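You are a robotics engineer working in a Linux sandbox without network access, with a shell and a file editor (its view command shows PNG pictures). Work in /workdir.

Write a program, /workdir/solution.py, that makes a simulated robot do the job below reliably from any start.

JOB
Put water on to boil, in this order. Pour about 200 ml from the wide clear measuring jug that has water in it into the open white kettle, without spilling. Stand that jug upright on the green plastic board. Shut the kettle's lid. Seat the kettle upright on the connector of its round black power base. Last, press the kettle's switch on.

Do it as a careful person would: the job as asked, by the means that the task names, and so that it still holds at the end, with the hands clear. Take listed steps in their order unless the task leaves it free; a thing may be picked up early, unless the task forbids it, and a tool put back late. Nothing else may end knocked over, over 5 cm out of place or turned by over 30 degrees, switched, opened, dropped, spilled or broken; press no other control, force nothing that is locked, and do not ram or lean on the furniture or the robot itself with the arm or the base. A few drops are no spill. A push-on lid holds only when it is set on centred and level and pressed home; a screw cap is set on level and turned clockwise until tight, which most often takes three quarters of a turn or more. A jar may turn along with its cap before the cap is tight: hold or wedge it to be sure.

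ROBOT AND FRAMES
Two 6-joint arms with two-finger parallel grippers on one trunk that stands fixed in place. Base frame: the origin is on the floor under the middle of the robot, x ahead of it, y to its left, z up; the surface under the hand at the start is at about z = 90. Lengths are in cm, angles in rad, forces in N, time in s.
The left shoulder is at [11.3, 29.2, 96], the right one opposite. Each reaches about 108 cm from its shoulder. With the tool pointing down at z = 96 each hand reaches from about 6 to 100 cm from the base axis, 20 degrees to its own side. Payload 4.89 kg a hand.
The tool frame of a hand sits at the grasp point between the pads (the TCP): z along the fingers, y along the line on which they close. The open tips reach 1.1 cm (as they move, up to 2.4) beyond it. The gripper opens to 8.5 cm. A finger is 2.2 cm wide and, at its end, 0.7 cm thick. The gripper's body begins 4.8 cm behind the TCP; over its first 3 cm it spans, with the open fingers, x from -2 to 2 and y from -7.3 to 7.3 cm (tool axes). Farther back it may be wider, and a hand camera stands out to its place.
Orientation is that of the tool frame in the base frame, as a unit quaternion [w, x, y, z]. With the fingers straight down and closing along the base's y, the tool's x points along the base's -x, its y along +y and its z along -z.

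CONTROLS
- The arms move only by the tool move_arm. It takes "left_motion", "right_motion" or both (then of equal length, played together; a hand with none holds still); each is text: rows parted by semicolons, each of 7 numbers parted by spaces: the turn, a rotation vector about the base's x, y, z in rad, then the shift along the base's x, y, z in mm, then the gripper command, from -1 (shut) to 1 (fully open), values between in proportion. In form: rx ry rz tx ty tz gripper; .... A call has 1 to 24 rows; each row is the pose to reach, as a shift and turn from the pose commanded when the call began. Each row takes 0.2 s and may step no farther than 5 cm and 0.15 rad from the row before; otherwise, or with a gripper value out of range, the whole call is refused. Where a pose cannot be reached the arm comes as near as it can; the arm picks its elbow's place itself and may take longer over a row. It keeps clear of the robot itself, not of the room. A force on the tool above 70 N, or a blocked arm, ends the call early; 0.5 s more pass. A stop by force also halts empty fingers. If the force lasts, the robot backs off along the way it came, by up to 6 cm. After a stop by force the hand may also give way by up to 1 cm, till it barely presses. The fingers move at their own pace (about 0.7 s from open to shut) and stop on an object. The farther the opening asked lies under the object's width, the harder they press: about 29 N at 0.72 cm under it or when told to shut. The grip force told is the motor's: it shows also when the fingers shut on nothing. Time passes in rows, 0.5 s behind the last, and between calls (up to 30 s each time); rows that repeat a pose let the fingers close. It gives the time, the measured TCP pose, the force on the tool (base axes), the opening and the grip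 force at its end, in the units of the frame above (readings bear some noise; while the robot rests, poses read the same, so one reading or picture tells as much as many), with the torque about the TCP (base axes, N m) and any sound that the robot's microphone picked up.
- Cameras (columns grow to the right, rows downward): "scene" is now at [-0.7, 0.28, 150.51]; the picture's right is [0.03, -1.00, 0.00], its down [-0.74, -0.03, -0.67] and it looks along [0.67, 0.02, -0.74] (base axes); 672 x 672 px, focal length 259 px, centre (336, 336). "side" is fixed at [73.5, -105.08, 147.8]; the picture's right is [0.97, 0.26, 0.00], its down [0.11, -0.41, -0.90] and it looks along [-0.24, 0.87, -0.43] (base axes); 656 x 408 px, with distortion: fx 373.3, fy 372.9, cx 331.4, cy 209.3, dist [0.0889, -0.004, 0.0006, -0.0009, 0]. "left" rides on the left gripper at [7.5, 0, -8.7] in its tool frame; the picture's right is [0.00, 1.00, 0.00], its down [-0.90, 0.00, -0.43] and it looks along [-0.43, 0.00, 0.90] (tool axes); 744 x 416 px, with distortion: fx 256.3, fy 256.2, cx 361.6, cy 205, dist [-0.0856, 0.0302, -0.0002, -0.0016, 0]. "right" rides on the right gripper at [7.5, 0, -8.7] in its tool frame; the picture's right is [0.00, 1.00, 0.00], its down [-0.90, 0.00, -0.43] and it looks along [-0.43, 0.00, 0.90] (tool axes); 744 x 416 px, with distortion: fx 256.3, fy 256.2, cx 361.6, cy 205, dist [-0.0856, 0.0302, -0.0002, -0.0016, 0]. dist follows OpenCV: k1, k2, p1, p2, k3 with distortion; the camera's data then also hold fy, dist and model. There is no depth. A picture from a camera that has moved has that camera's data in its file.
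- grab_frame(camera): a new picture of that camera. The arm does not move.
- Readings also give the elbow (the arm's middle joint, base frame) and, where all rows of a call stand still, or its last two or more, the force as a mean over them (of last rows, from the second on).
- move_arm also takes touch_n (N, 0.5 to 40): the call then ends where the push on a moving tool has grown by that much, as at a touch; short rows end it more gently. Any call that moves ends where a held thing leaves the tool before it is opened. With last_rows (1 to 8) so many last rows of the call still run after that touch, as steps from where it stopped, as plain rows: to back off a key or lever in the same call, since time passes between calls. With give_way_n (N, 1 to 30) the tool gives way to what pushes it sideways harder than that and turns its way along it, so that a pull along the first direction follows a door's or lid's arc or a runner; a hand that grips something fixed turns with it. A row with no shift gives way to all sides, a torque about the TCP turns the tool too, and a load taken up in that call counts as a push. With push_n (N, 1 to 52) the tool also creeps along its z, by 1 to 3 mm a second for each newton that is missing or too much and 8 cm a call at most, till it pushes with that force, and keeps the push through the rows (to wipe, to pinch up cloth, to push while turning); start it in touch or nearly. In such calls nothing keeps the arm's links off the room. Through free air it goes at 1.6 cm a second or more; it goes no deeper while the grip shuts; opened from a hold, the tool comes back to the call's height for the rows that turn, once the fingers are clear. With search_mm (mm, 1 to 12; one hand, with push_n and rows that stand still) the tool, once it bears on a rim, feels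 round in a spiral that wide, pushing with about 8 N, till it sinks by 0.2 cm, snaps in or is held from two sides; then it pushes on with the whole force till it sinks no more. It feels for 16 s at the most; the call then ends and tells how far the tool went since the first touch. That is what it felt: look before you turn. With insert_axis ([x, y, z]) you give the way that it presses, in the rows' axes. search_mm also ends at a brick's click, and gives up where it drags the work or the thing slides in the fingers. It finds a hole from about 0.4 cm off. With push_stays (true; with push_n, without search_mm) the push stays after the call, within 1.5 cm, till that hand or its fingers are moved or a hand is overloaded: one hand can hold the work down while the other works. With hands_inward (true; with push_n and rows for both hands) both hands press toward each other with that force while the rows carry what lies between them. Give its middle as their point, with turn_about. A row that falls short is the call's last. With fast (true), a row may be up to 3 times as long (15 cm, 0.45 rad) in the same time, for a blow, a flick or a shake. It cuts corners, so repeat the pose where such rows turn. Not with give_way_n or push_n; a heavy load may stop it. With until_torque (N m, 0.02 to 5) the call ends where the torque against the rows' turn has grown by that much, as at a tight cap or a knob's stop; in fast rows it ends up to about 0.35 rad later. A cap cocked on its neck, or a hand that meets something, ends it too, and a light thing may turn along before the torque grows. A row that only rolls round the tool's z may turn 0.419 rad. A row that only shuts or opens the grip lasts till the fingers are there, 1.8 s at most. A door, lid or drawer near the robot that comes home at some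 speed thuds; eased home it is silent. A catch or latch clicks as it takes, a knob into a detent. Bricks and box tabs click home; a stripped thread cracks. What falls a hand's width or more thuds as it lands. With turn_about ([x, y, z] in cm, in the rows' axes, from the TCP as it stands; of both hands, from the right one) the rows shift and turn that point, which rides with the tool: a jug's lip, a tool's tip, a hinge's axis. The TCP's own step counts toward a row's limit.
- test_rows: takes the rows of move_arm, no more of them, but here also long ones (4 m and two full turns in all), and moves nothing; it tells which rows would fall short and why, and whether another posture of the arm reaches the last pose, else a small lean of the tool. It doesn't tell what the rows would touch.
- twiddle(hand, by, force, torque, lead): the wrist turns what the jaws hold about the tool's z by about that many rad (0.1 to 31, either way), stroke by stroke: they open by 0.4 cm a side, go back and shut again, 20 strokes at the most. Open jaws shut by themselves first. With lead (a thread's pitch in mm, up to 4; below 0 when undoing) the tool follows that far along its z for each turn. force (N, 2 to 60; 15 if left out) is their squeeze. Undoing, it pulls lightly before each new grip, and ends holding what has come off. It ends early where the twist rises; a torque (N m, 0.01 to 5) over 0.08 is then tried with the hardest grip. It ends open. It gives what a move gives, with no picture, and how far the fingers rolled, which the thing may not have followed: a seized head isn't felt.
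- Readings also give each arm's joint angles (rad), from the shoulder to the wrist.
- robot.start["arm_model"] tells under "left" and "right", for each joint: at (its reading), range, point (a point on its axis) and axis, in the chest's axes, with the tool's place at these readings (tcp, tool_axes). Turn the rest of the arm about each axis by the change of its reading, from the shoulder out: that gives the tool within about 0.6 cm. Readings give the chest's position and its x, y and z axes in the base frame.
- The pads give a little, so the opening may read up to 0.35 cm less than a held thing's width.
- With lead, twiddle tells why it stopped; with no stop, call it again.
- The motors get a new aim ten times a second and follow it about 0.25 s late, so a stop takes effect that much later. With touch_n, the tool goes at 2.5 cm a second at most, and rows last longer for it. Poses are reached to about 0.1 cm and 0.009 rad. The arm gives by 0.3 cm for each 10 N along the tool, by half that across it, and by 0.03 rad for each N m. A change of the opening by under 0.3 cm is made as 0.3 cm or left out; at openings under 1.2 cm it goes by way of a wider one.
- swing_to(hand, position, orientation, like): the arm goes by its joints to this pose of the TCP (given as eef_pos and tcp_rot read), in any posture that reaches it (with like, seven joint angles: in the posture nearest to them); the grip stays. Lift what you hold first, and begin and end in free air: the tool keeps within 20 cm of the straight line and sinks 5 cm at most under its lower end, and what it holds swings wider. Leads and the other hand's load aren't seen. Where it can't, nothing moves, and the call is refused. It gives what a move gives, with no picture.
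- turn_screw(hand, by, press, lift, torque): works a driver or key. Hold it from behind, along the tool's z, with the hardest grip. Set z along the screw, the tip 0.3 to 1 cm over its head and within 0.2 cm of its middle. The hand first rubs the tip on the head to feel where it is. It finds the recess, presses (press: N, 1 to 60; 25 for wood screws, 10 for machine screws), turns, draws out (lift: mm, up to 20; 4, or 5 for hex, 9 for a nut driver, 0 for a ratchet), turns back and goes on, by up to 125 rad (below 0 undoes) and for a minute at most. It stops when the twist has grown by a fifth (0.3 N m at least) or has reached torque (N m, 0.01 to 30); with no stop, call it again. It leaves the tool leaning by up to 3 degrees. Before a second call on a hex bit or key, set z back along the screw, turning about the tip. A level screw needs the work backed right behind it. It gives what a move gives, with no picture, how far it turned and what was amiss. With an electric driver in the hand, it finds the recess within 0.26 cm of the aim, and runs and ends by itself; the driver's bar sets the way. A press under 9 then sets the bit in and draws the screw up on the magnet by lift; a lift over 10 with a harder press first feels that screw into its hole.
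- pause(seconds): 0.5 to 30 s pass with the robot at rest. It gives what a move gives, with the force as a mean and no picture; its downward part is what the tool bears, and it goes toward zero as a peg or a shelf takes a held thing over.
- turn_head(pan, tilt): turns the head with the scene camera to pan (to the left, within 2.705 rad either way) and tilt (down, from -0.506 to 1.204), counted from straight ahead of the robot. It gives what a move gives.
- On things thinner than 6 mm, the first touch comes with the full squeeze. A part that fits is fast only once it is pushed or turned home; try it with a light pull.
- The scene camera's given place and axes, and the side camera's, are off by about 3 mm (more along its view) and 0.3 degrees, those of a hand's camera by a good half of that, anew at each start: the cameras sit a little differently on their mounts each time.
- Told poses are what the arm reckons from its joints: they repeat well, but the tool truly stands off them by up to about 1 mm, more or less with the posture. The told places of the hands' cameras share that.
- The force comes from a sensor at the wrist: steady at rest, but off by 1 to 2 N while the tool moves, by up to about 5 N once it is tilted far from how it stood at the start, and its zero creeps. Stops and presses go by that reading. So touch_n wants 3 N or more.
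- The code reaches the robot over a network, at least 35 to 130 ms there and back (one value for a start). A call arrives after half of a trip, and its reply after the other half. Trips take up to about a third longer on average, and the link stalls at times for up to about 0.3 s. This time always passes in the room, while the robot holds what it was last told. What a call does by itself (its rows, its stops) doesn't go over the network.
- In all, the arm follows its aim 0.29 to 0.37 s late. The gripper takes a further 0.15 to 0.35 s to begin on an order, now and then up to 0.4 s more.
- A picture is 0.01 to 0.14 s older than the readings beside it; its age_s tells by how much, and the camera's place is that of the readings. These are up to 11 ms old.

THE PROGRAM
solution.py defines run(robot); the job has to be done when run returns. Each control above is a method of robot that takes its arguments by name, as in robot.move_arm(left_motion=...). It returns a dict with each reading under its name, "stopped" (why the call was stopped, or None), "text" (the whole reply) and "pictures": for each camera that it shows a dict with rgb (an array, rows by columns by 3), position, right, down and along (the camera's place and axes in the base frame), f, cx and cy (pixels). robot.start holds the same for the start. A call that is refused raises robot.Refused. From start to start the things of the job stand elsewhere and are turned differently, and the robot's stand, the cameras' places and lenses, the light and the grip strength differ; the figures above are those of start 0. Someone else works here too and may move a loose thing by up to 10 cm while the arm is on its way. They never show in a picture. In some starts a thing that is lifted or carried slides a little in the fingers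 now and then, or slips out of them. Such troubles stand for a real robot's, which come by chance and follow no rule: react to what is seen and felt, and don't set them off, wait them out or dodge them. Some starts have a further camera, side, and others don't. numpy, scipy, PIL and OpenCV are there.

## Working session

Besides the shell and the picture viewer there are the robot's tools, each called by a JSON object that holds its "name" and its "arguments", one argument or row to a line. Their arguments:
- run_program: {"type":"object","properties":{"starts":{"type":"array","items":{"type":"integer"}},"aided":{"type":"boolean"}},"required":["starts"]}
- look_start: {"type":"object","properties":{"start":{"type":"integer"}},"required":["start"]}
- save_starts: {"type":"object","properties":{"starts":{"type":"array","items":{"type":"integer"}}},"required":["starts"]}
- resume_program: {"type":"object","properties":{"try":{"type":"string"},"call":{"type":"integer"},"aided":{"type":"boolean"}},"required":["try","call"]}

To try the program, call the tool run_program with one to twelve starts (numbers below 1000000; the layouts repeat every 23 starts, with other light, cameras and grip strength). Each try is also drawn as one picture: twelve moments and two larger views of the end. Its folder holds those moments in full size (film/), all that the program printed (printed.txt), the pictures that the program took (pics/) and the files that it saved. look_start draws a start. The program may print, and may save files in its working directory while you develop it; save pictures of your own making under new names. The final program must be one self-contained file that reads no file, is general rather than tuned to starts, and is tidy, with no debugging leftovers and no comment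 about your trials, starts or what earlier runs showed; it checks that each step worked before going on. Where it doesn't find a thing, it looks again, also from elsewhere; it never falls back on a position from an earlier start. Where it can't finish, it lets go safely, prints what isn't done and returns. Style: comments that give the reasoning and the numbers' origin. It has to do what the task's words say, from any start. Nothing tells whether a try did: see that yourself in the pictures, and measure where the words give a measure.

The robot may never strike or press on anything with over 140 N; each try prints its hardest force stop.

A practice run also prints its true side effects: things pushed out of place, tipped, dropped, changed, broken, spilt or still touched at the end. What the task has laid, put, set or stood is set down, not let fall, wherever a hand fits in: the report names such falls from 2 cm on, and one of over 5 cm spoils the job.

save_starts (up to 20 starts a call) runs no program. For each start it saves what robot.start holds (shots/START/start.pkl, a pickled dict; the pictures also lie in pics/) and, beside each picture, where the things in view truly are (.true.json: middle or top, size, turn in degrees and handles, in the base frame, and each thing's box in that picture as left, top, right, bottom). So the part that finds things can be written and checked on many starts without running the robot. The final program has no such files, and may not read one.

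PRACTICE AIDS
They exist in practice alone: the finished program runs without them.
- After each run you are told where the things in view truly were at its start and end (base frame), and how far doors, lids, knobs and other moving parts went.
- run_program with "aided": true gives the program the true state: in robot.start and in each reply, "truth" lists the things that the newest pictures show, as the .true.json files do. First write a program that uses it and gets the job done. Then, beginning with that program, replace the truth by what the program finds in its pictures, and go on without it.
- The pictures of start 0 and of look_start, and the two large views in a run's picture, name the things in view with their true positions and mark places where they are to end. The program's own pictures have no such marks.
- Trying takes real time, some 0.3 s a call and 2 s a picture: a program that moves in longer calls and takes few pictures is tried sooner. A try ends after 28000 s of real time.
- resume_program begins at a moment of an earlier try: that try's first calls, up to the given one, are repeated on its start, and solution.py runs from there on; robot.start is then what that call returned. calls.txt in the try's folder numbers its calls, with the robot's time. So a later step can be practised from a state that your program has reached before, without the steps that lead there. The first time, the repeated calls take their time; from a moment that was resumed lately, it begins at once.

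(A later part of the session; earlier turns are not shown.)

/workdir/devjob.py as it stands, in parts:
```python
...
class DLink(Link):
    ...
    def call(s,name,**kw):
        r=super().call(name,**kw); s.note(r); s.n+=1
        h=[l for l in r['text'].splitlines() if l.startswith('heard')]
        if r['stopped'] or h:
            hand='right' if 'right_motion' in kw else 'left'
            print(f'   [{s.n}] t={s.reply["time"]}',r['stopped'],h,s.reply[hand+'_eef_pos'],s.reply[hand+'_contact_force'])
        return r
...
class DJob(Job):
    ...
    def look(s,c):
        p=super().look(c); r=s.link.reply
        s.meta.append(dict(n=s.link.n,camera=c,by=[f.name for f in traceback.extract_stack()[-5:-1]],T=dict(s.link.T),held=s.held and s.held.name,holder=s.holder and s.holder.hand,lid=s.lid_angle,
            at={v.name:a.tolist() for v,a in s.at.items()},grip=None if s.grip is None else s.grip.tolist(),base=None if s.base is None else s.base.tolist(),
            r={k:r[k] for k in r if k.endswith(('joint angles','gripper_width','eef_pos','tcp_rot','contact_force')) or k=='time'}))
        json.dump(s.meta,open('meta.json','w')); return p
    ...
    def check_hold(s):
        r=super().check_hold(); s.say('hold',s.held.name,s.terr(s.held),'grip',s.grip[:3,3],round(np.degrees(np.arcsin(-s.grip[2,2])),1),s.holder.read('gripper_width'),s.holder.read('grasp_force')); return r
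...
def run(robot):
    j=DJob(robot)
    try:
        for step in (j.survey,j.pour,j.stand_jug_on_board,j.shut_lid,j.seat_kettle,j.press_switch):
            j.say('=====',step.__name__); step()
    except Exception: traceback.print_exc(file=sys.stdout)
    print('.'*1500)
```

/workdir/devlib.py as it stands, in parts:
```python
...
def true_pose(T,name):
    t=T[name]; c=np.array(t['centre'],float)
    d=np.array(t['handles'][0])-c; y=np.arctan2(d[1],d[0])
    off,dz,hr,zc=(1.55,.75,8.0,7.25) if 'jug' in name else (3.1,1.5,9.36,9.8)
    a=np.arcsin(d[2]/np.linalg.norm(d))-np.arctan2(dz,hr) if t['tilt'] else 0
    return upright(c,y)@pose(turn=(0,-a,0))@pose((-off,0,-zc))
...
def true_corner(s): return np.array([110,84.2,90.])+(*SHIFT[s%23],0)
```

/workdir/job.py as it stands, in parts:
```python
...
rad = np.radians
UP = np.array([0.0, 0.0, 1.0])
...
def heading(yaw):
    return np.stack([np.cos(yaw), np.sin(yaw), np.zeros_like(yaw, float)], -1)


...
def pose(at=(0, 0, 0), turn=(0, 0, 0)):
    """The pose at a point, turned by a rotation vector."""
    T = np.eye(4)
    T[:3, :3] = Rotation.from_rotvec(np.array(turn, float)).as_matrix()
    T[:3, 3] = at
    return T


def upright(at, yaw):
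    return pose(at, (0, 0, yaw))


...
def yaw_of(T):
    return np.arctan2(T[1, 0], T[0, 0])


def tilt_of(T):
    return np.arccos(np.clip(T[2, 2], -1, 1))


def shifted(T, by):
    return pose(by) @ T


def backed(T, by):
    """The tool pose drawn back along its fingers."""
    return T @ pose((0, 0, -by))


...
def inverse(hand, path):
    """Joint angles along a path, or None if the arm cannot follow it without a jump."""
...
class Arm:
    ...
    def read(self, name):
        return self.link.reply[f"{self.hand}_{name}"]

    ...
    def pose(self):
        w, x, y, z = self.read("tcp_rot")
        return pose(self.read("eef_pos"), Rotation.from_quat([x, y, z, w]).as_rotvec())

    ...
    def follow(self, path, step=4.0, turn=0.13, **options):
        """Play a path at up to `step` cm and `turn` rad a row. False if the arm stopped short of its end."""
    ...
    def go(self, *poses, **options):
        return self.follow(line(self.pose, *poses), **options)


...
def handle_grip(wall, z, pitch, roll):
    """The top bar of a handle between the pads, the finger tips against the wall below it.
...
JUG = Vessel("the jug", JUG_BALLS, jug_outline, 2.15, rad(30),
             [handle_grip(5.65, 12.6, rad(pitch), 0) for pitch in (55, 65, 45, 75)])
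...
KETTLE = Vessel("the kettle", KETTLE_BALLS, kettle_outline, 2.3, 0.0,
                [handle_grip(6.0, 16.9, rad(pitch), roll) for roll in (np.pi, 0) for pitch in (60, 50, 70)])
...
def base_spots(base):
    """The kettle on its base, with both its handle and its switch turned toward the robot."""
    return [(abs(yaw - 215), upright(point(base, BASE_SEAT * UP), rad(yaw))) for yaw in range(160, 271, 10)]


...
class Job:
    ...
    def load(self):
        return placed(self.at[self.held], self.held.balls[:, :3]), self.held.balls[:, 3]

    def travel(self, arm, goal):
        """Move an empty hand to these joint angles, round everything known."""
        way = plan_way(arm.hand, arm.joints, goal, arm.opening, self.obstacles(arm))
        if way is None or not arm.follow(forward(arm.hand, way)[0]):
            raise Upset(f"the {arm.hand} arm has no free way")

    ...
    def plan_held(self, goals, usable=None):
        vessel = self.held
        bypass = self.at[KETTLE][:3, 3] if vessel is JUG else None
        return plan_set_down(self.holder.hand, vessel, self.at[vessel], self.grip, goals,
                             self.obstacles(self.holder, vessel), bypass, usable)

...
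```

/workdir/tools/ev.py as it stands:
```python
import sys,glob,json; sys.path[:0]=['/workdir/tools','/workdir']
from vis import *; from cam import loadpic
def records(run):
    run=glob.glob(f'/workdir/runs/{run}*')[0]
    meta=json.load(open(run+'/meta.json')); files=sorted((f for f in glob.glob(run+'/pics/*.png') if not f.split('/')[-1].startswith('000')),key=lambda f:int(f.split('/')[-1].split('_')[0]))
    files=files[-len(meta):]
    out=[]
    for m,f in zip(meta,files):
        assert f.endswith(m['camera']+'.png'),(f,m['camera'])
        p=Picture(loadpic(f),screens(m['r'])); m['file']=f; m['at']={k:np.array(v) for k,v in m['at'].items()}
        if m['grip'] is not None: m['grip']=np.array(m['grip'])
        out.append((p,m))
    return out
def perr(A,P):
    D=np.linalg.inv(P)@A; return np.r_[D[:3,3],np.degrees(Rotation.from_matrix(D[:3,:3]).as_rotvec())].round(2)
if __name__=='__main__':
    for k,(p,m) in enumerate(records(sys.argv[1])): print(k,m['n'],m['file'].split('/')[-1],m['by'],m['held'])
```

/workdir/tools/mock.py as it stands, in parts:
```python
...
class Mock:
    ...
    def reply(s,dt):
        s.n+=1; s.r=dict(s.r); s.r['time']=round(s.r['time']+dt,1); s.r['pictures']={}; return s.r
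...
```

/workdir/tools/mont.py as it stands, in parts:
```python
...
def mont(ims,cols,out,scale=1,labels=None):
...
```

```bash
cd /workdir; sed -i "s/print('.'\*1500)/pass/" devjob.py; for s in 0 1 2 3; do echo START $s; grep -v "search the\|^\.\.\.\.\|sight the jug" runs/010_start$s/printed.txt | sed 's/the force on the tool changed.*tool got//' | cut -c1-200; done
```

```text
START 0
[0] t=0.0 ===== survey
[0] t=0.0 ===== pour
[4] t=20.6 take left the jug 55 cam 1.0
[13] t=41.6 hold the jug err [ 0.11  0.07 -0.09] [-0.23  0.2   0.19] true [39.16  3.64 92.95] tilt 0.0/0 grip [ 7.94 -0.12 12.83] 55.3 2.16 28.6
[16] t=47.9 hold the jug err [ 0.19  0.08 -0.2 ] [-0.23  0.18 -0.79] true [39.11  3.83 95.35] tilt 30.0/30 grip [ 7.91 -0.02 12.88] 55.1 2.16 28.4
[16] t=47.9 water 256.0
[18] t=52.0 sight the kettle True err [-0.11  0.39  0.  ] [ 0.    0.   -1.95] true [48.46 33.99 90.  ] tilt 0.0/0
[19] t=52.0 hold the jug err [ 0.13  0.07 -0.17] [0.09 0.42 0.26] true [ 47.43  12.76 106.57] tilt 30.5/31 grip [ 7.9  -0.15 12.89] 55.0 2.16 28.5
[19] t=52.0 water 258.0
[21] t=57.6 sight the kettle True err [-0.07  0.4   0.  ] [ 0.    0.   -3.06] true [48.46 33.99 90.  ] tilt 0.0/0
[22] t=57.6 hold the jug err [ 0.2   0.18 -0.26] [1.15 0.09 0.63] true [ 47.42  16.68 111.96] tilt 54.8/55 grip [ 7.88 -0.1  12.94] 55.0 2.16 28.9
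[22] t=57.6 water 248.0
[26] t=74.2 hold the jug err [ 0.13  0.08 -0.36] [0.71 0.15 0.35] true [ 47.42  16.76 114.94] tilt 72.5/73 grip [ 7.93 -0.07 13.02] 55.2 2.16 29.0
[29] t=83.3 hold the jug err [ 0.06 -0.29 -0.27] [-2.48  0.53  0.24] true [ 47.9   16.84 115.54] tilt 76.0/76 grip [ 7.92 -0.13 12.98] 55.0 2.16 29.0
[31] t=86.8 hold the jug err [ 0.14  0.25 -0.29] [1.74 0.28 0.61] true [ 47.42  16.78 112.06] tilt 54.8/55 grip [ 7.93 -0.11 12.99] 55.4 2.16 29.0
[31] t=86.8 water 60.0
[34] t=92.2 hold the jug err [ 0.18  0.11 -0.22] [ 0.03  0.1  -0.13] true [ 47.4   12.91 106.55] tilt 30.1/31 grip [ 7.91 -0.04 12.92] 55.3 2.16 28.8
[34] t=92.2 water 56.0
Poured 200 of 256 ml.
[34] t=92.2 ===== stand_jug_on_board
[37] t=102.5 hold the jug err [-0.01  0.06 -0.15] [-0.66  0.46  0.03] true [ 44.02 -32.61  94.22] tilt 1.1/1 grip [ 8.05 -0.17 12.86] 54.6 2.16 29.5
   [39] t=108.5 stopped in row 16 (left hand):  [] [37.14, -28.48, 103.73] [0.7, 1.2, 1.4]
[39] t=108.5 lowered -0.17 err [ 0.06  0.2  -0.22] [ 0.07  0.43 -0.27] true [ 44.25 -32.57  91.15] tilt 0.0/0 [0.7, 1.2, 1.4]
[42] t=112.5 ===== shut_lid
[45] t=117.8 sight the kettle True err [-0.04  0.17  0.  ] [ 0.    0.   -2.54] true [48.46 33.99 90.  ] tilt 0.0/0
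   [50] t=134.5 None ['heard: click'] [47.93, 35.13, 121.11] [0.2, 1.3, -0.1]
[53] t=137.6 ===== seat_kettle
[61] t=158.0 sight the kettle True err [-0.09  0.07  0.  ] [ 0.    0.   -0.74] true [48.46 33.99 90.  ] tilt 0.0/0
[61] t=158.0 take left the kettle 60 cam -1.0
[64] t=164.2 sight the kettle True err [-0.17  0.06  0.  ] [ 0.    0.   -0.35] true [48.46 33.99 90.  ] tilt 0.0/0
[70] t=175.6 hold the kettle err [-0.33 -0.01 -0.11] [0.09 0.66 0.21] true [48.36 34.05 92.74] tilt 1.1/1 grip [ 8.31  0.04 17.15] 60.3 2.32 28.9
[73] t=185.2 hold the kettle err [-0.14 -0.08 -0.2 ] [-0.29 -0.13 -0.22] true [97.32 16.67 94.19] tilt 4.4/5 grip [ 8.3   0.04 17.34] 55.2 2.32 28.9
   [75] t=191.9 stopped in row 19 (left hand):  [] [91.58, 13.21, 108.73] [0.6, 2.2, -8.3]
[75] t=191.9 lowered -0.44 err [-0.21  0.02 -0.14] [ 0.03  0.43 -0.21] true [98.68 17.36 91.6 ] tilt 0.0/0 [0.6, 2.2, -8.3]
[79] t=196.1 sight the kettle True err [ 0.1  -0.09  0.3 ] [0.   0.   0.41] true [98.68 17.36 91.6 ] tilt 0.0/0
[79] t=196.1 ===== press_switch
   [86] t=215.5 None ['heard: click'] [87.65, 22.32, 95.41] [0.3, 2.5, 7.5]
START 1
[0] t=0.0 ===== survey
[0] t=0.0 ===== pour
[4] t=19.4 take left the jug 55 cam 1.0
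[13] t=38.2 hold the jug err [-0.1  -0.24  0.18] [0.16 0.3  0.77] true [41.2   2.14 92.95] tilt 0.0/0 grip [ 8.    0.14 12.51] 55.3 2.16 45.3
[16] t=44.4 hold the jug err [-0.16 -0.15  0.09] [0.73 0.34 0.64] true [41.23  2.14 95.55] tilt 30.2/30 grip [ 8.    0.19 12.63] 55.6 2.16 45.0
[16] t=44.4 water 280.0
[18] t=49.5 sight the kettle True err [0.48 0.05 0.  ] [ 0.    0.   -0.36] true [47.9  21.61 90.  ] tilt 0.0/0
[19] t=49.5 hold the jug err [ 0.09 -0.18  0.03] [-0.15 -0.55  0.41] true [ 45.76   0.24 106.54] tilt 29.9/31 grip [ 7.92  0.05 12.63] 54.9 2.16 45.2
[19] t=49.5 water 286.0
[21] t=55.3 sight the kettle True err [0.49 0.08 0.  ] [ 0.    0.   -0.38] true [47.9  21.61 90.  ] tilt 0.0/0
[22] t=55.3 hold the jug err [-0.07 -0.04  0.11] [0.55 0.39 0.41] true [ 45.9    3.91 111.76] tilt 53.7/54 grip [ 7.92  0.03 12.64] 55.0 2.16 45.0
[22] t=55.3 water 272.0
[26] t=71.2 hold the jug err [-0.06  0.37 -0.02] [4.71 0.3  0.85] true [ 45.57   4.04 114.56] tilt 70.0/70 grip [ 7.87  0.16 12.75] 55.7 2.16 44.3
[29] t=81.0 hold the jug err [-0.15 -0.37 -0.02] [-1.96  0.46  0.16] true [ 46.27   3.98 115.3 ] tilt 73.9/74 grip [ 7.94  0.1  12.75] 55.6 2.16 44.8
[31] t=84.3 hold the jug err [-0.18 -0.06  0.08] [ 0.8   0.83 -0.15] true [ 45.98   3.82 111.95] tilt 54.7/54 grip [ 7.89  0.17 12.74] 55.8 2.16 45.0
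[31] t=84.3 water 78.0
[34] t=89.3 hold the jug err [-0.02 -0.19  0.15] [-0.29  0.26 -0.77] true [ 45.69   0.28 106.66] tilt 30.4/30 grip [ 7.86  0.22 12.62] 55.5 2.16 44.2
[34] t=89.3 water 76.0
Poured 204 of 280 ml.
[34] t=89.3 ===== stand_jug_on_board
[37] t=99.0 hold the jug err [-0.36 -0.14  0.14] [-0.5   0.79 -0.66] true [ 44.15 -30.57  93.95] tilt 0.0/0 grip [ 8.1   0.1  12.74] 56.3 2.16 44.8
   [39] t=104.1 stopped in row 12 (left hand):  [] [37.11, -26.43, 103.98] [-0.3, -1.3, -0.6]
[39] t=104.1 lowered 0.19 err [-0.48 -0.01  0.18] [ 0.04  1.43 -0.66] true [ 43.84 -30.19  91.12] tilt 1.1/1 [-0.3, -1.3, -0.6]
[42] t=108.1 ===== shut_lid
[45] t=112.5 sight the kettle True err [ 0.25 -0.03  0.  ] [0.   0.   1.56] true [47.9  21.61 90.  ] tilt 0.0/0
   [50] t=129.9 None ['heard: click'] [47.73, 23.14, 121.03] [0.2, -0.2, 0.3]
[53] t=133.0 ===== seat_kettle
[61] t=157.7 sight the kettle True err [0.45 0.15 0.  ] [0.   0.   0.29] true [47.9  21.61 90.  ] tilt 0.0/0
[61] t=157.7 take left the kettle 60 cam -1.0
[64] t=163.5 sight the kettle True err [0.2  0.24 0.  ] [ 0.    0.   -0.08] true [47.9  21.61 90.  ] tilt 0.0/0
[70] t=174.9 hold the kettle err [ 0.02  0.08 -0.31] [-0.4  -0.23  0.16] true [47.61 23.69 92.12] tilt 6.2/6 grip [ 8.22 -0.14 17.26] 54.0 2.31 44.3
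[73] t=185.4 hold the kettle err [ 0.2   0.11 -0.25] [-0.35  0.27 -0.3 ] true [97.08 12.36 95.1 ] tilt 0.0/1 grip [ 7.9  -0.15 17.29] 54.1 2.31 44.7
   [75] t=192.0 stopped in row 20 (left hand):  [] [90.23, 8.25, 108.62] [-0.2, -3.2, -6.7]
[75] t=192.0 lowered -0.53 err [ 0.18  0.25 -0.23] [ 0.17  0.28 -0.21] true [97.28 12.36 91.6 ] tilt 0.0/0 [-0.2, -3.2, -6.7]
[79] t=196.2 sight the kettle True err [0.38 0.14 0.3 ] [0.   0.   0.35] true [97.4  12.23 91.6 ] tilt 0.0/0
[79] t=196.2 ===== press_switch
   [86] t=214.3 None ['heard: click'] [86.5, 17.63, 95.43] [0.6, -0.7, 6.6]
START 2
[0] t=0.0 ===== survey
[0] t=0.0 ===== pour
[4] t=20.5 take left the jug 55 cam 1.0
[14] t=46.9 hold the jug err [0.17 0.04 0.26] [0.09 0.39 0.79] true [41.25  9.37 92.95] tilt 0.0/0 grip [ 7.71 -0.13 12.44] 55.3 2.16 33.9
[17] t=53.3 hold the jug err [0.25 0.06 0.19] [0.41 0.26 1.1 ] true [41.17  9.36 95.36] tilt 30.4/30 grip [ 7.7  -0.09 12.45] 54.9 2.13 33.6
[17] t=53.3 water 240.0
[21] t=70.9 sight the kettle True err [-0.52  0.59  0.  ] [ 0.   0.  -0.7] true [44.7  41.07 90.  ] tilt 0.0/0
[22] t=70.9 hold the jug err [0.39 0.27 0.15] [ 0.16 -0.33 -0.79] true [ 35.43  61.06 105.8 ] tilt 33.6/34 grip [ 7.85 -0.11 12.56] 51.0 2.16 33.9
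[22] t=70.9 water 236.0
[24] t=76.3 sight the kettle True err [-0.49  0.52  0.  ] [0.   0.   0.08] true [44.7  41.07 90.  ] tilt 0.0/0
[25] t=76.3 hold the jug err [ 0.39 -0.05  0.09] [-1.98 -0.53 -1.  ] true [ 37.47  56.72 111.63] tilt 54.5/55 grip [ 7.9  -0.14 12.67] 51.1 2.16 34.0
[25] t=76.3 water 246.0
[29] t=93.7 hold the jug err [ 0.22 -0.46  0.04] [-5.64  0.12 -1.45] true [ 36.88  56.56 114.98] tilt 73.7/74 grip [ 7.89 -0.15 12.74] 51.5 2.16 34.1
[32] t=103.1 hold the jug err [ 0.34  0.02 -0.03] [-1.44 -0.46 -0.7 ] true [ 37.5   56.69 115.52] tilt 76.7/77 grip [ 7.91 -0.13 12.75] 51.3 2.16 33.2
[34] t=106.7 hold the jug err [0.4  0.1  0.03] [-1.16 -0.17 -0.86] true [ 37.46  56.74 111.83] tilt 55.6/56 grip [ 7.9  -0.17 12.7 ] 51.2 2.16 33.4
[34] t=106.7 water 50.0
[37] t=112.0 hold the jug err [0.46 0.14 0.16] [-0.67 -0.74 -0.89] true [ 36.03  60.14 106.11] tilt 29.1/30 grip [ 7.9  -0.15 12.61] 51.2 2.16 33.7
[37] t=112.0 water 48.0
Poured 192 of 240 ml.
[37] t=112.0 ===== stand_jug_on_board
[42] t=131.4 hold the jug err [0.26 0.21 0.14] [ 0.21 -0.11  0.57] true [ 43.46 -34.87  92.41] tilt 7.5/8 grip [ 8.42 -0.29 13.17] 43.9 2.16 33.5
   [44] t=137.0 stopped in row 13 (left hand):  [] [41.64, -27.78, 104.44] [2.0, 0.7, -1.1]
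[44] t=137.0 lowered 0.22 err [0.19 0.2  0.17] [0.04 0.32 0.6 ] true [ 43.78 -36.2   91.15] tilt 0.0/0 [2.0, 0.7, -1.1]
[47] t=141.1 ===== shut_lid
[50] t=147.1 sight the kettle True err [ 0.09 -0.13  0.  ] [ 0.    0.   -0.51] true [44.7  41.07 90.  ] tilt 0.0/0
   [55] t=164.3 None ['heard: click'] [44.32, 39.7, 121.1] [0.7, -0.5, -0.8]
[58] t=167.5 ===== seat_kettle
[66] t=187.0 sight the kettle True err [-0.51  0.49  0.  ] [ 0.    0.   -1.15] true [44.7  41.07 90.  ] tilt 0.0/0
[66] t=187.0 take left the kettle 60 cam -1.0
[69] t=193.0 sight the kettle True err [-0.04 -0.18  0.  ] [ 0.    0.   -0.23] true [44.7  41.07 90.  ] tilt 0.0/0
[75] t=204.9 hold the kettle err [-0.58 -0.28  0.69] [-0.03  2.29  0.12] true [44.28 39.52 92.05] tilt 5.5/5 grip [ 8.08  0.26 16.86] 56.7 2.31 34.5
[78] t=215.3 hold the kettle err [ 0.11 -0.15  0.04] [-0.47  0.25 -0.46] true [92.73  3.69 94.27] tilt 2.5/2 grip [ 8.02  0.14 17.13] 54.5 2.31 34.3
   [80] t=222.6 stopped in row 17 (left hand):  [] [85.61, 2.38, 108.73] [1.7, 1.5, -8.2]
[80] t=222.6 lowered -0.3 err [ 0.15 -0.14 -0.  ] [ 0.26 -0.02  0.57] true [93.66  3.7  91.6 ] tilt 0.0/0 [1.7, 1.5, -8.2]
[84] t=227.6 sight the kettle True err [ 0.3  -0.06  0.3 ] [ 0.    0.   -0.41] true [93.75  3.83 91.6 ] tilt 0.0/0
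[84] t=227.6 ===== press_switch
   [91] t=246.5 None ['heard: click'] [85.5, 12.87, 95.43] [0.5, 1.2, 6.0]
START 3
[0] t=0.0 ===== survey
[0] t=0.0 ===== pour
[4] t=19.8 take left the jug 55 cam 1.0
[13] t=38.4 hold the jug err [0.18 0.09 0.22] [-0.05  0.02 -1.16] true [48.7  15.58 92.94] tilt 0.4/1 grip [ 7.67  0.   12.39] 54.8 2.15 20.3
[16] t=44.6 hold the jug err [ 0.18 -0.03  0.18] [-0.48  0.28 -0.76] true [48.92 15.47 95.36] tilt 30.4/30 grip [ 7.65  0.03 12.44] 54.6 2.15 21.0
[16] t=44.6 water 268.0
[18] t=48.8 sight the kettle True err [-0.19  0.15  0.  ] [0.   0.   1.11] true [46.17 50.75 90.  ] tilt 0.0/0
[19] t=48.8 hold the jug err [0.17 0.09 0.16] [-0.28 -0.11  0.17] true [ 50.71  30.12 106.33] tilt 29.6/30 grip [ 7.66 -0.1  12.5 ] 54.9 2.15 20.8
[19] t=48.8 water 270.0
[21] t=54.7 sight the kettle True err [-0.23  0.18  0.  ] [ 0.    0.   -0.73] true [46.17 50.75 90.  ] tilt 0.0/0
[22] t=54.7 hold the jug err [0.21 0.18 0.17] [0.96 0.07 0.37] true [ 49.88  33.5  111.62] tilt 54.4/55 grip [ 7.66 -0.09 12.52] 54.7 2.15 20.5
[22] t=54.7 water 264.0
[26] t=70.3 hold the jug err [ 0.19 -0.27  0.16] [-2.87  0.29 -0.28] true [ 50.21  33.56 114.51] tilt 71.3/71 grip [ 7.66 -0.11 12.52] 54.7 2.15 21.1
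[29] t=79.7 hold the jug err [0.22 0.21 0.07] [ 0.78 -0.13 -0.26] true [ 49.88  33.68 115.15] tilt 74.4/75 grip [ 7.67 -0.1  12.53] 54.7 2.15 21.0
[31] t=83.0 hold the jug err [0.25 0.09 0.09] [ 0.06 -0.49 -0.47] true [ 49.89  33.67 111.68] tilt 53.9/55 grip [ 7.67 -0.03 12.48] 54.8 2.15 21.1
[31] t=83.0 water 70.0
[34] t=88.1 hold the jug err [0.13 0.12 0.25] [-0.07  0.67 -0.39] true [ 50.83  30.05 106.25] tilt 30.2/30 grip [ 7.65 -0.05 12.47] 55.0 2.15 20.8
[34] t=88.1 water 66.0
Poured 202 of 268 ml.
[34] t=88.1 ===== stand_jug_on_board
[37] t=98.8 hold the jug err [0.07 0.06 0.21] [-0.35 -0.56 -0.47] true [ 50.66 -28.99  93.84] tilt 0.3/1 grip [ 7.94  0.01 12.38] 54.6 2.15 21.0
   [39] t=104.0 stopped in row 12 (left hand):  [] [42.74, -27.04, 103.69] [0.8, -1.1, -3.6]
[39] t=104.0 lowered 0.29 err [-0.05  0.14  0.24] [ 0.15  0.52 -0.54] true [ 50.5  -28.98  91.15] tilt 0.0/0 [0.8, -1.1, -3.6]
[42] t=107.5 ===== shut_lid
[45] t=113.8 sight the kettle True err [-0.17  0.03  0.  ] [0.   0.   1.72] true [46.17 50.75 90.  ] tilt 0.0/0
   [50] t=130.1 None ['heard: click'] [46.53, 51.76, 121.11] [-1.3, 0.7, -0.1]
[53] t=133.2 ===== seat_kettle
[63] t=160.3 sight the kettle True err [-0.19  0.15  0.  ] [0.   0.   3.53] true [46.17 50.75 90.  ] tilt 0.0/0
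[63] t=160.3 take left the kettle 60 cam -1.0
[66] t=167.9 sight the kettle True err [ 0.09 -0.19  0.  ] [0.   0.   0.36] true [46.17 50.75 90.  ] tilt 0.0/0
[72] t=179.1 hold the kettle err [ 0.05 -0.05  0.06] [ 0.39  0.73 -0.16] true [47.3  52.83 92.08] tilt 7.4/7 grip [ 7.91  0.16 16.95] 53.4 2.31 21.1
Traceback (most recent call last):
  File "/workdir/devjob.py", line 49, in run
    j.say('=====',step.__name__); step()
                                  ~~~~^^
  File "/workdir/job.py", line 1272, in seat_kettle
    self.carry(route)
    ~~~~~~~~~~^^^^^^^
  File "/workdir/job.py", line 1090, in carry
    raise Upset(f"{vessel.name} slipped out of the fingers")
job.Upset: the kettle slipped out of the fingers
```

View /workdir/runs/010_start3/film.png

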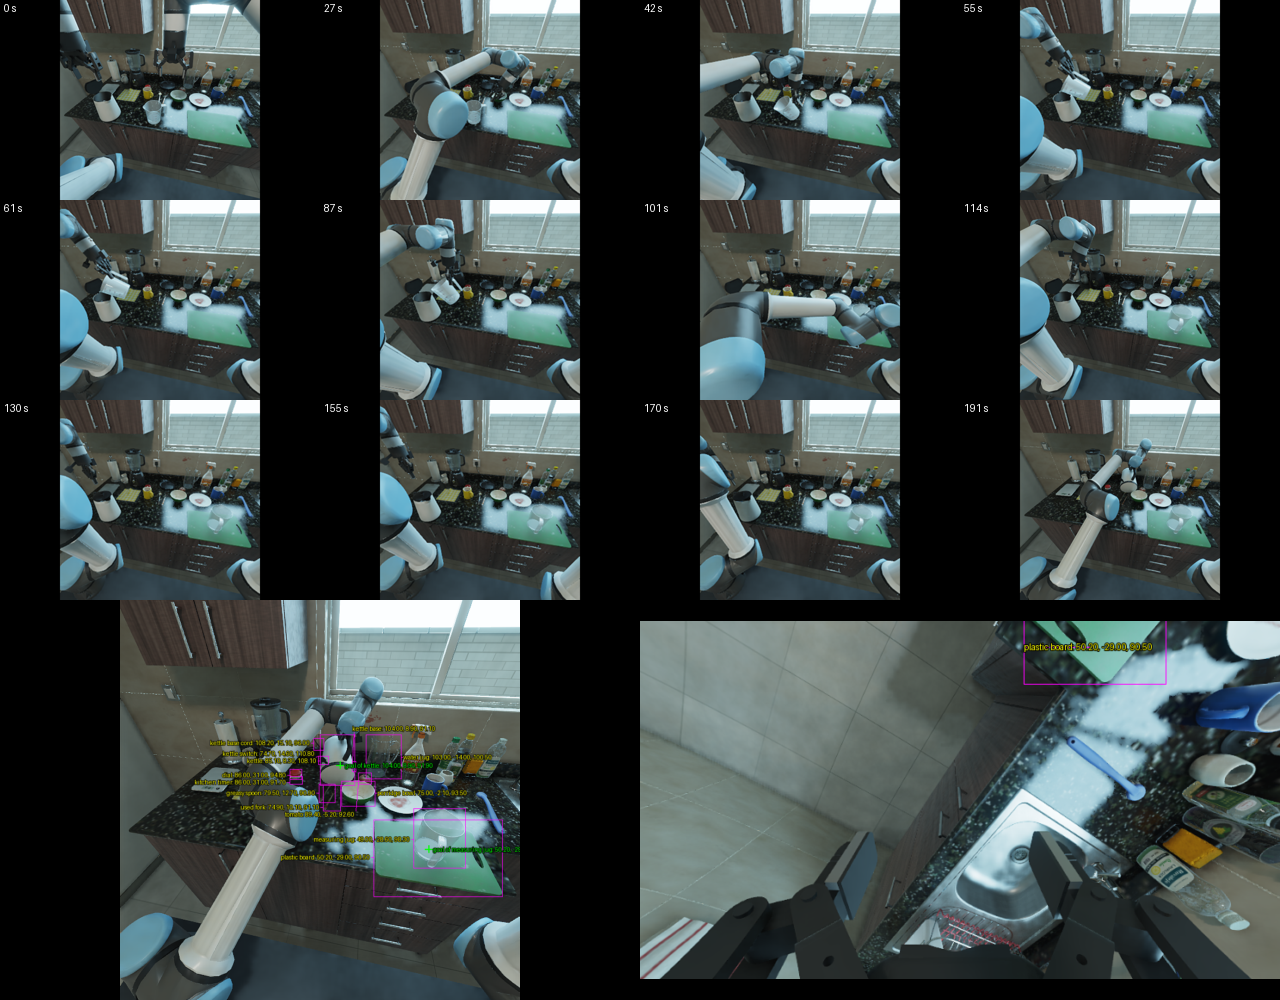

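```bash
cd /workdir; tail -8 runs/010_start3/calls.txt; ls runs/010_start3/film runs/010_start3/pics | tail -30; python tools/ev.py 010_start3 | tail -6; python - <<'E'
import sys; sys.path[:0]=['/workdir/tools']
from ev import *
ims=[]
for run,ks in (('010_start3',(-2,-1)),):
    R=records(run)
    for k in ks: ims.append(R[k][0].rgb[:,:,::-1].astype(np.uint8))
R=records('010_start0')
for p,m in R:
    if m['held']=='the kettle': ims.append(p.rgb[:,:,::-1].astype(np.uint8))
ims=[(255*(i/255)**.7).astype(np.uint8) for i in ims]
mont(ims,2,'/workdir/viz/m1.png',1.2)
E
```

```text
67 170.1 s move_arm
68 174.8 s move_arm
69 174.9 s grab_frame
70 177.0 s move_arm
71 179.1 s move_arm
72 179.1 s grab_frame
73 185.2 s move_arm
74 190.7 s move_arm
038_left.json
038_left.png
040_left.json
040_left.png
044_left.json
044_left.png
048_left.json
048_left.png
055_left.json
055_left.png
058_left.json
058_left.png
059_scene.json
059_scene.png
063_left.json
063_left.png
069_left.json
069_left.png
075_right.json
075_right.png
081_left.json
081_left.png
082_scene.json
082_scene.png
085_left.json
085_left.png
089_left.json
089_left.png
093_left.json
093_left.png
20 57 075_right.png ['run', 'seat_kettle', 'find_base', 'look_from'] None
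21 62 081_left.png ['run', 'seat_kettle', 'sight_from_above', 'look_from'] None
22 63 082_scene.png ['<module>', 'run', 'seat_kettle', 'sight_from_above'] None
23 66 085_left.png ['run', 'seat_kettle', 'take', 'take'] None
24 69 089_left.png ['run', 'seat_kettle', 'take', 'take'] None
25 72 093_left.png ['take', 'take', 'check_hold', 'check_hold'] the kettle
```

View /workdir/viz/m1.png

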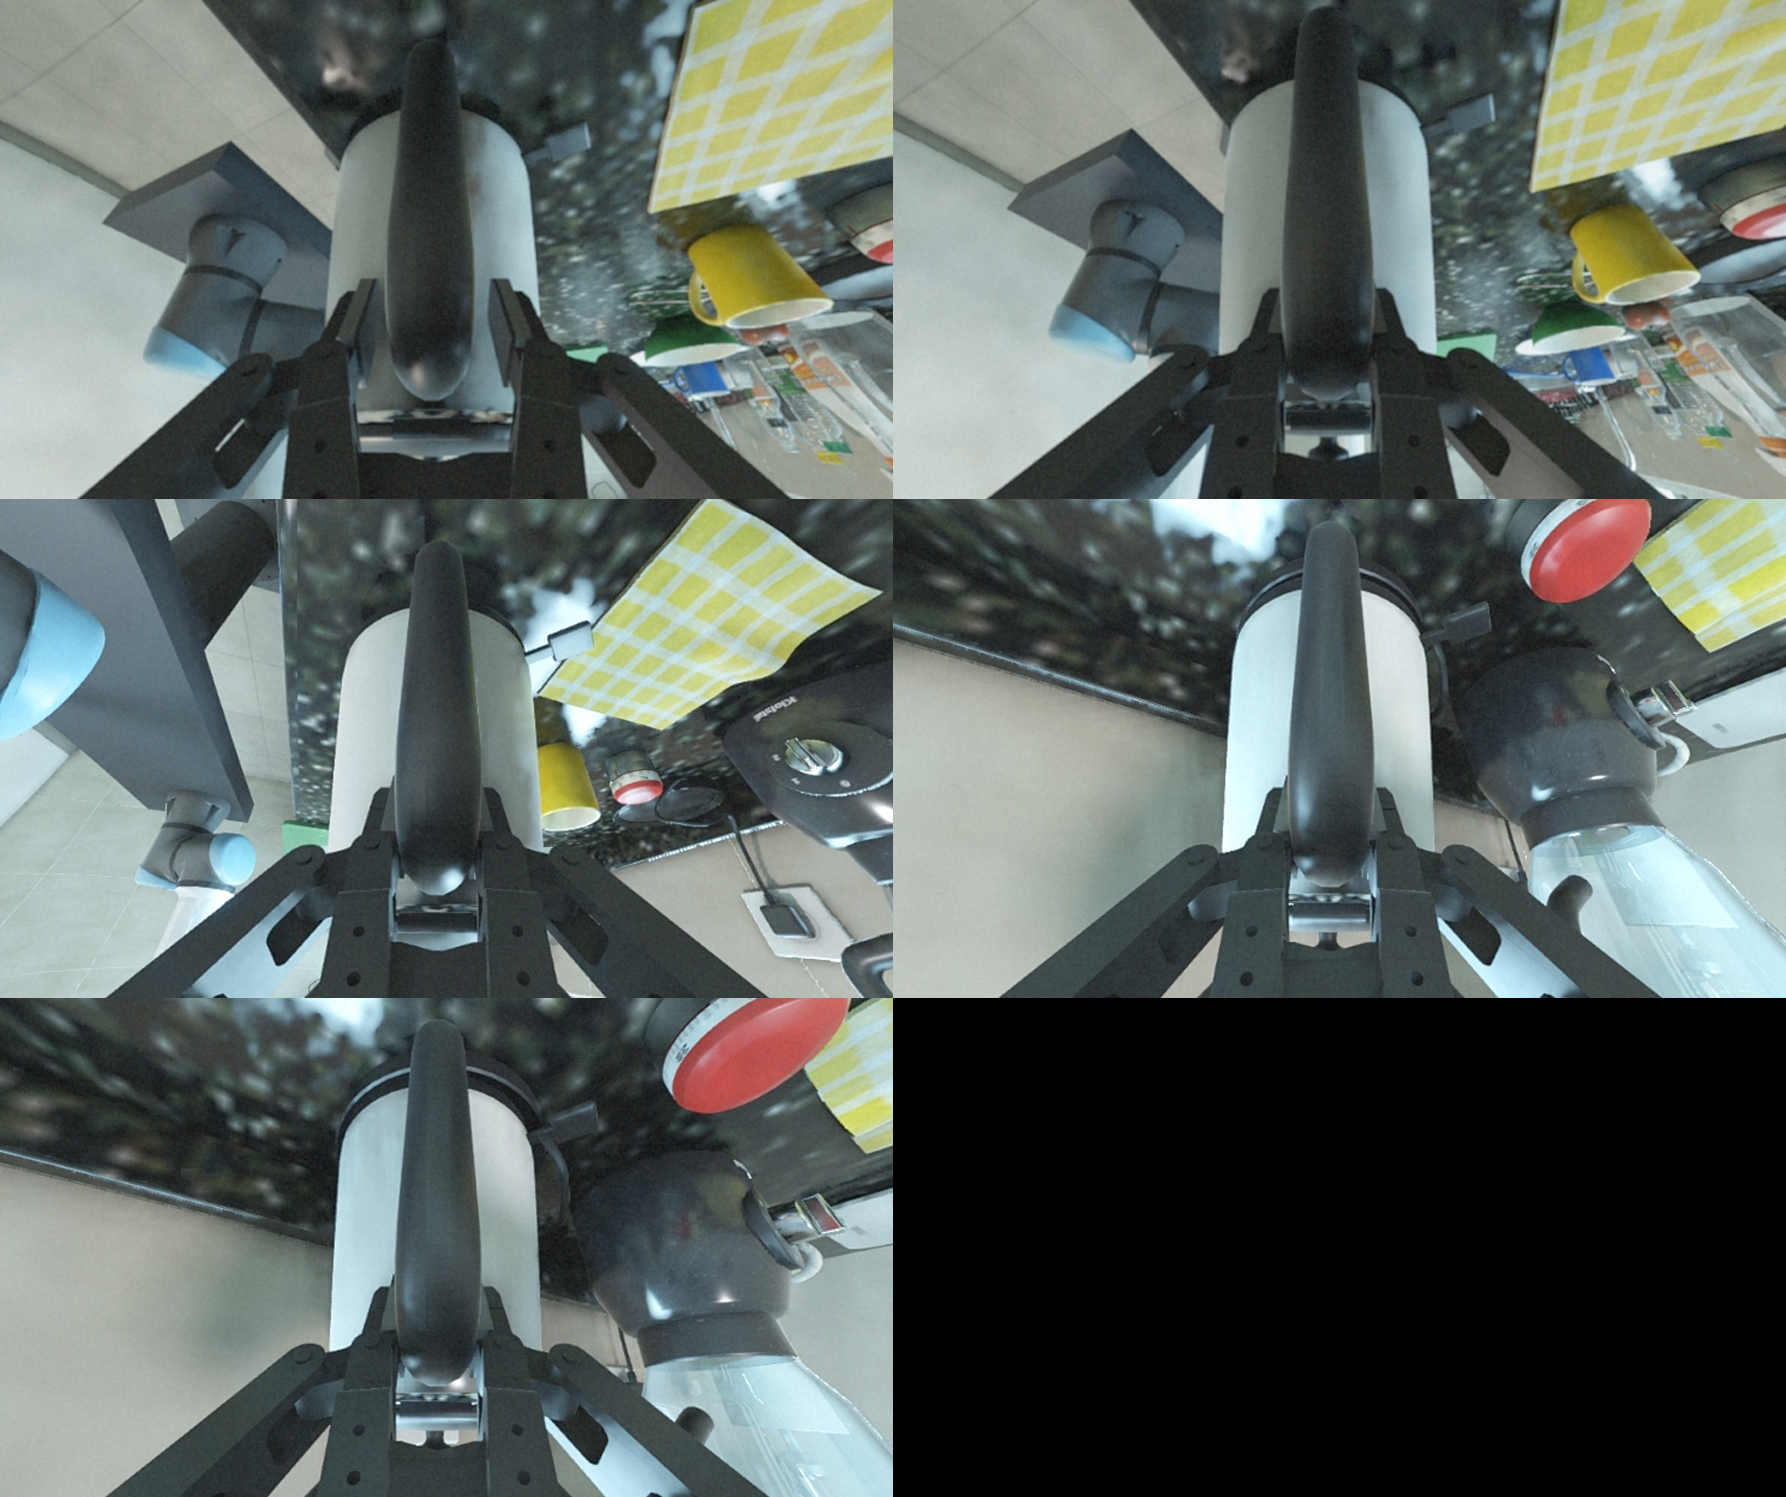

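```bash
cd /workdir; cat >> devjob.py <<'E'
def restore(robot,run,n):
    import glob
    run=glob.glob(f'/workdir/runs/{run}*')[0]; s=int(run.split('start')[-1]); m=[m for m in json.load(open(run+'/meta.json')) if m['n']<=n][-1]
    j=DJob(robot); j.link.T={**m['T'],**j.link.T}; V={v.name:v for v in (JUG,KETTLE)}
    j.at={V[k]:np.array(a) for k,a in m['at'].items()}; j.lid_angle=m['lid']; j.corner=np.array(m['corner']) if m.get('corner') else true_corner(s)
    j.base=None if m['base'] is None else np.array(m['base'])
    b=j.link.T['plastic board']; j.board=upright((*b['centre'][:2],91.1),rad(b['yaw']))
    j.filled,j.water=m.get('water',(None,None))
    if m['held']:
        j.held=V[m['held']]; j.holder=getattr(j,m['holder']); j.grip=np.array(m['grip']); j.holder.opening=0
    return j
E
sed -i "s/T=dict(s.link.T),held/T=dict(s.link.T),corner=None if s.corner is None else s.corner.tolist(),water=(s.filled,s.water),held/" devjob.py
cat > solution.py <<'E'
import sys; sys.path.insert(0,'/workdir')
from devjob import *
def run(robot):
    j=restore(robot,'010_start3',72); arm=j.left
    def show(l):
        P=true_pose(j.link.T,'kettle'); g=np.linalg.inv(P)@arm.pose
        print(l,j.link.reply['time'],P[:3,3],'tilt',round(np.degrees(tilt_of(P)),1),'grip',g[:3,3],round(np.degrees(np.arcsin(-g[2,2])),1),arm.read('gripper_width'),arm.read('grasp_force'),arm.read('contact_force'),arm.read('torque'))
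    show('start'); j.check_hold()
    for k in range(4): j.link.call('pause',seconds=2); show('pause')
    _,goal,route=j.plan_held(base_spots(j.base))
    for k in range(0,len(route)-1,3):
        arm.follow(np.concatenate([arm.pose[None],route[k+1:k+4]@j.grip]),2.0,.08); show(k)
        if j.link.T['kettle']['tilt']>25: break
    j.look('left'); j.look('scene')
E
```

```text
(no output)
```

{"name": "resume_program", "arguments": {
  "try": "runs/010_start3",
  "call": 72,
  "aided": true
}}

```text
start 3: the program ran to its end; ended at 203 s after 14 calls; force stops 0; side effects: kettle tipped; kettle is still touched; picture: runs/011_start3/film.png
truly, at the start (base frame, cm): measuring jug middle [49.2, 14.1, 97.2], turned -67.0 degrees; kettle middle [47.4, 53.6, 99.8], turned 67.0 degrees; plastic board middle [50.2, -29.0, 90.5], turned -90.0 degrees; kettle lid middle [48.2, 55.6, 115.6], turned to 81.8 degrees (shut 0.0, open 82.0); kettle base middle [98.6, 11.1, 91.1], turned 163.0 degrees; kettle switch middle [57.3, 52.1, 92.2], turned to 0.0 degrees (shut 0.0, open 14.0)
truly, at the end (base frame, cm): measuring jug middle [49.0, -28.6, 98.3], turned 166.0 degrees; kettle middle [69.2, 33.4, 109.9], turned 150.0 degrees; plastic board middle [50.2, -29.0, 90.5], turned -90.0 degrees; kettle lid middle [76.5, 28.7, 115.7], turned to -0.0 degrees (shut 0.0, open 82.0); kettle base middle [98.6, 11.1, 91.1], turned 163.0 degrees; kettle switch middle [68.4, 45.3, 105.9], turned to -0.0 degrees (shut 0.0, open 14.0); mug of coffee middle [74.6, 25.8, 94.7], turned -120.0 degrees; dial middle [86.0, 31.0, 94.8], turned to 0.0 degrees (shut 0.0, open 355.0); blender speed dial middle [88.7, 47.0, 98.5], turned to 0.0 degrees (shut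 0.0, open 120.0); kitchen timer middle [86.0, 31.0, 91.7], turned -90.0 degrees; blender jug middle [98.0, 44.5, 115.3], turned -90.0 degrees; dish cloth middle [74.5, 47.7, 90.4], its own corners [[65.0, 57.2, 90.3], [65.1, 38.3, 90.4], [84.0, 38.6, 90.3], [83.7, 56.9, 90.3]], 100% lying open; blender lid middle [98.0, 47.0, 126.2], turned -90.0 degrees; greasy spoon middle [75.0, 16.0, 90.9], turned 3.0 degrees; used fork middle [75.0, 11.0, 91.1], turned -6.0 degrees; blender middle [98.0, 47.0, 97.5], turned -90.0 degrees
truly, parts that move: kettle lid turns from 0 (shut) to 82 (open) degrees: 81.8 at the start, -0 to 81.8 on the way, -0 at the end; kettle switch turns from 0 (shut) to 14 (open) degrees: 0 at the start, 0 to 0 on the way, -0 at the end; dial turns from 0 (shut) to 355 (open) degrees: 0 at the start, 0 to 0 on the way, 0 at the end; top drawer slides from 0 (shut) to 420 (open) mm: 0 at the start, 0 to 0 on the way, 0 at the end; kitchen scale tare button slides from 0 (shut) to 2 (open) mm: -0 at the start, -0 to -0 on the way, -0 at the end; blender speed dial turns from 0 (shut) to 120 (open) degrees: 0 at the start, 0 to 0 on the way, 0 at the end
start 179.1 [47.3  52.83 92.08] tilt 7.4 grip [ 8.18 -0.05 16.91] 52.6 2.31 20.7 [-2.1, 0.5, -12.2] [0.36, -0.46, 0.07]
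[1] t=179.1 hold the kettle err [ 0.07 -0.07  0.04] [ 0.32  0.7  -0.17] true [47.3  52.83 92.08] tilt 7.4/7 grip [ 7.9   0.13 16.97] 53.3 2.31 20.7
pause 182.5 [47.3  52.83 92.08] tilt 7.4 grip [ 8.18 -0.05 16.9 ] 52.6 2.31 20.9 [-2.1, 0.3, -12.1] [0.38, -0.47, 0.06]
pause 185.1 [47.3  52.83 92.08] tilt 7.4 grip [ 8.18 -0.05 16.9 ] 52.6 2.31 20.6 [-2.1, 0.3, -11.9] [0.39, -0.45, 0.05]
pause 187.6 [47.3  52.83 92.08] tilt 7.4 grip [ 8.18 -0.05 16.9 ] 52.6 2.31 20.6 [-2.1, 0.4, -12.2] [0.37, -0.45, 0.06]
pause 190.2 [47.3  52.83 92.08] tilt 7.4 grip [ 8.18 -0.05 16.9 ] 52.6 2.31 20.6 [-2.3, 0.5, -12.0] [0.38, -0.47, 0.07]
0 191.9 [49.03 58.39 92.83] tilt 19.8 grip [ 8.39 -0.04 16.91] 33.5 2.38 20.3 [-2.5, 0.2, -12.2] [0.14, -0.32, 0.13]
3 193.8 [48.14 58.35 99.73] tilt 20.1 grip [ 8.34 -0.06 16.89] 33.1 2.38 20.7 [-2.7, 0.5, -11.9] [0.15, -0.35, 0.15]
6 195.7 [52.54 53.73 99.74] tilt 20.5 grip [ 8.36 -0.1  16.87] 32.9 2.38 20.8 [-2.0, 0.6, -12.0] [0.14, -0.21, 0.07]
9 197.6 [57.01 48.64 99.74] tilt 20.7 grip [ 8.42 -0.06 16.87] 32.3 2.38 20.7 [-1.6, 0.5, -12.4] [0.16, -0.13, 0.05]
12 199.5 [61.55 43.34 99.64] tilt 21.1 grip [ 8.47 -0.04 16.88] 32.4 2.38 20.7 [-1.5, -0.1, -12.6] [0.12, -0.08, 0.07]
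15 201.4 [66.42 37.56 99.73] tilt 20.5 grip [ 8.45 -0.06 16.88] 32.8 2.38 21.1 [-1.6, -0.4, -12.8] [0.16, 0.01, 0.05]
18 203.3 [ 65.69  35.39 100.45] tilt 40.7 grip [ 8.26  0.28 16.73] 12.2 2.38 20.3 [-2.0, 0.5, -10.8] [0.14, -0.07, 0.1]
```

```bash
cd /workdir; cat > solution.py <<'E'
import sys; sys.path.insert(0,'/workdir')
from devjob import *
def run(robot):
    j=restore(robot,'010_start3',63); arm=j.left
    K=lambda: true_pose(j.link.T,'kettle')
    def show(l):
        P=K(); g=np.linalg.inv(P)@arm.pose
        print('  ',l,j.link.reply['time'],P[:3,3],'tilt',round(np.degrees(tilt_of(P)),1),'grip',g[:3,3],round(np.degrees(np.arctan2(-g[2,2],-g[0,2])),1),arm.read('gripper_width'),arm.read('grasp_force'),arm.read('contact_force'),round(np.hypot(*arm.read('torque')[:2]),2))
        return g
    first=True
    for pitch,z,wall in ((72,16.6,6.0),(80,16.6,6.0),(72,15.8,6.1),(62,16.2,6.0),(50,15.2,6.3)):
        print('GRIP',pitch,z,wall)
        grip=handle_grip(wall,z,rad(pitch),np.pi); j.at[KETTLE]=K(); tool=K()@grip
        arm.grip(4.5)
        if first: j.travel(arm,inverse('left',backed(tool,6))[0]); first=False
        arm.go(backed(tool,5)); arm.go(tool,step=.5,touch_n=8); show('in'); arm.grip(0); show('shut'); j.look('left')
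        A=arm.pose; arm.go(shifted(A,5*UP),step=.7); g=show('lifted'); B=arm.pose; h=heading(yaw_of(K()))
        for k in range(2):
            arm.go(shifted(B,6*UP+6*h),step=2.5); arm.go(B,step=2.5); g=show('moved')
        arm.go(B@np.linalg.inv(g)@pose(g[:3,3],(0,rad(18),0))@pose(-g[:3,3])@g,turn=.05); g=show('leant back')
        j.look('left')
        P=K(); goal=upright((*P[:2,3],92),yaw_of(P)); goal[:2,3]=j.at[KETTLE][:2,3]
        arm.go(goal@g,step=1); g=show('over'); arm.go(shifted(arm.pose,-4*UP),step=.2,touch_n=12); show('down'); arm.grip(4.5); arm.go(backed(arm.pose,5)); show('off')
E
```

```text
(no output)
```

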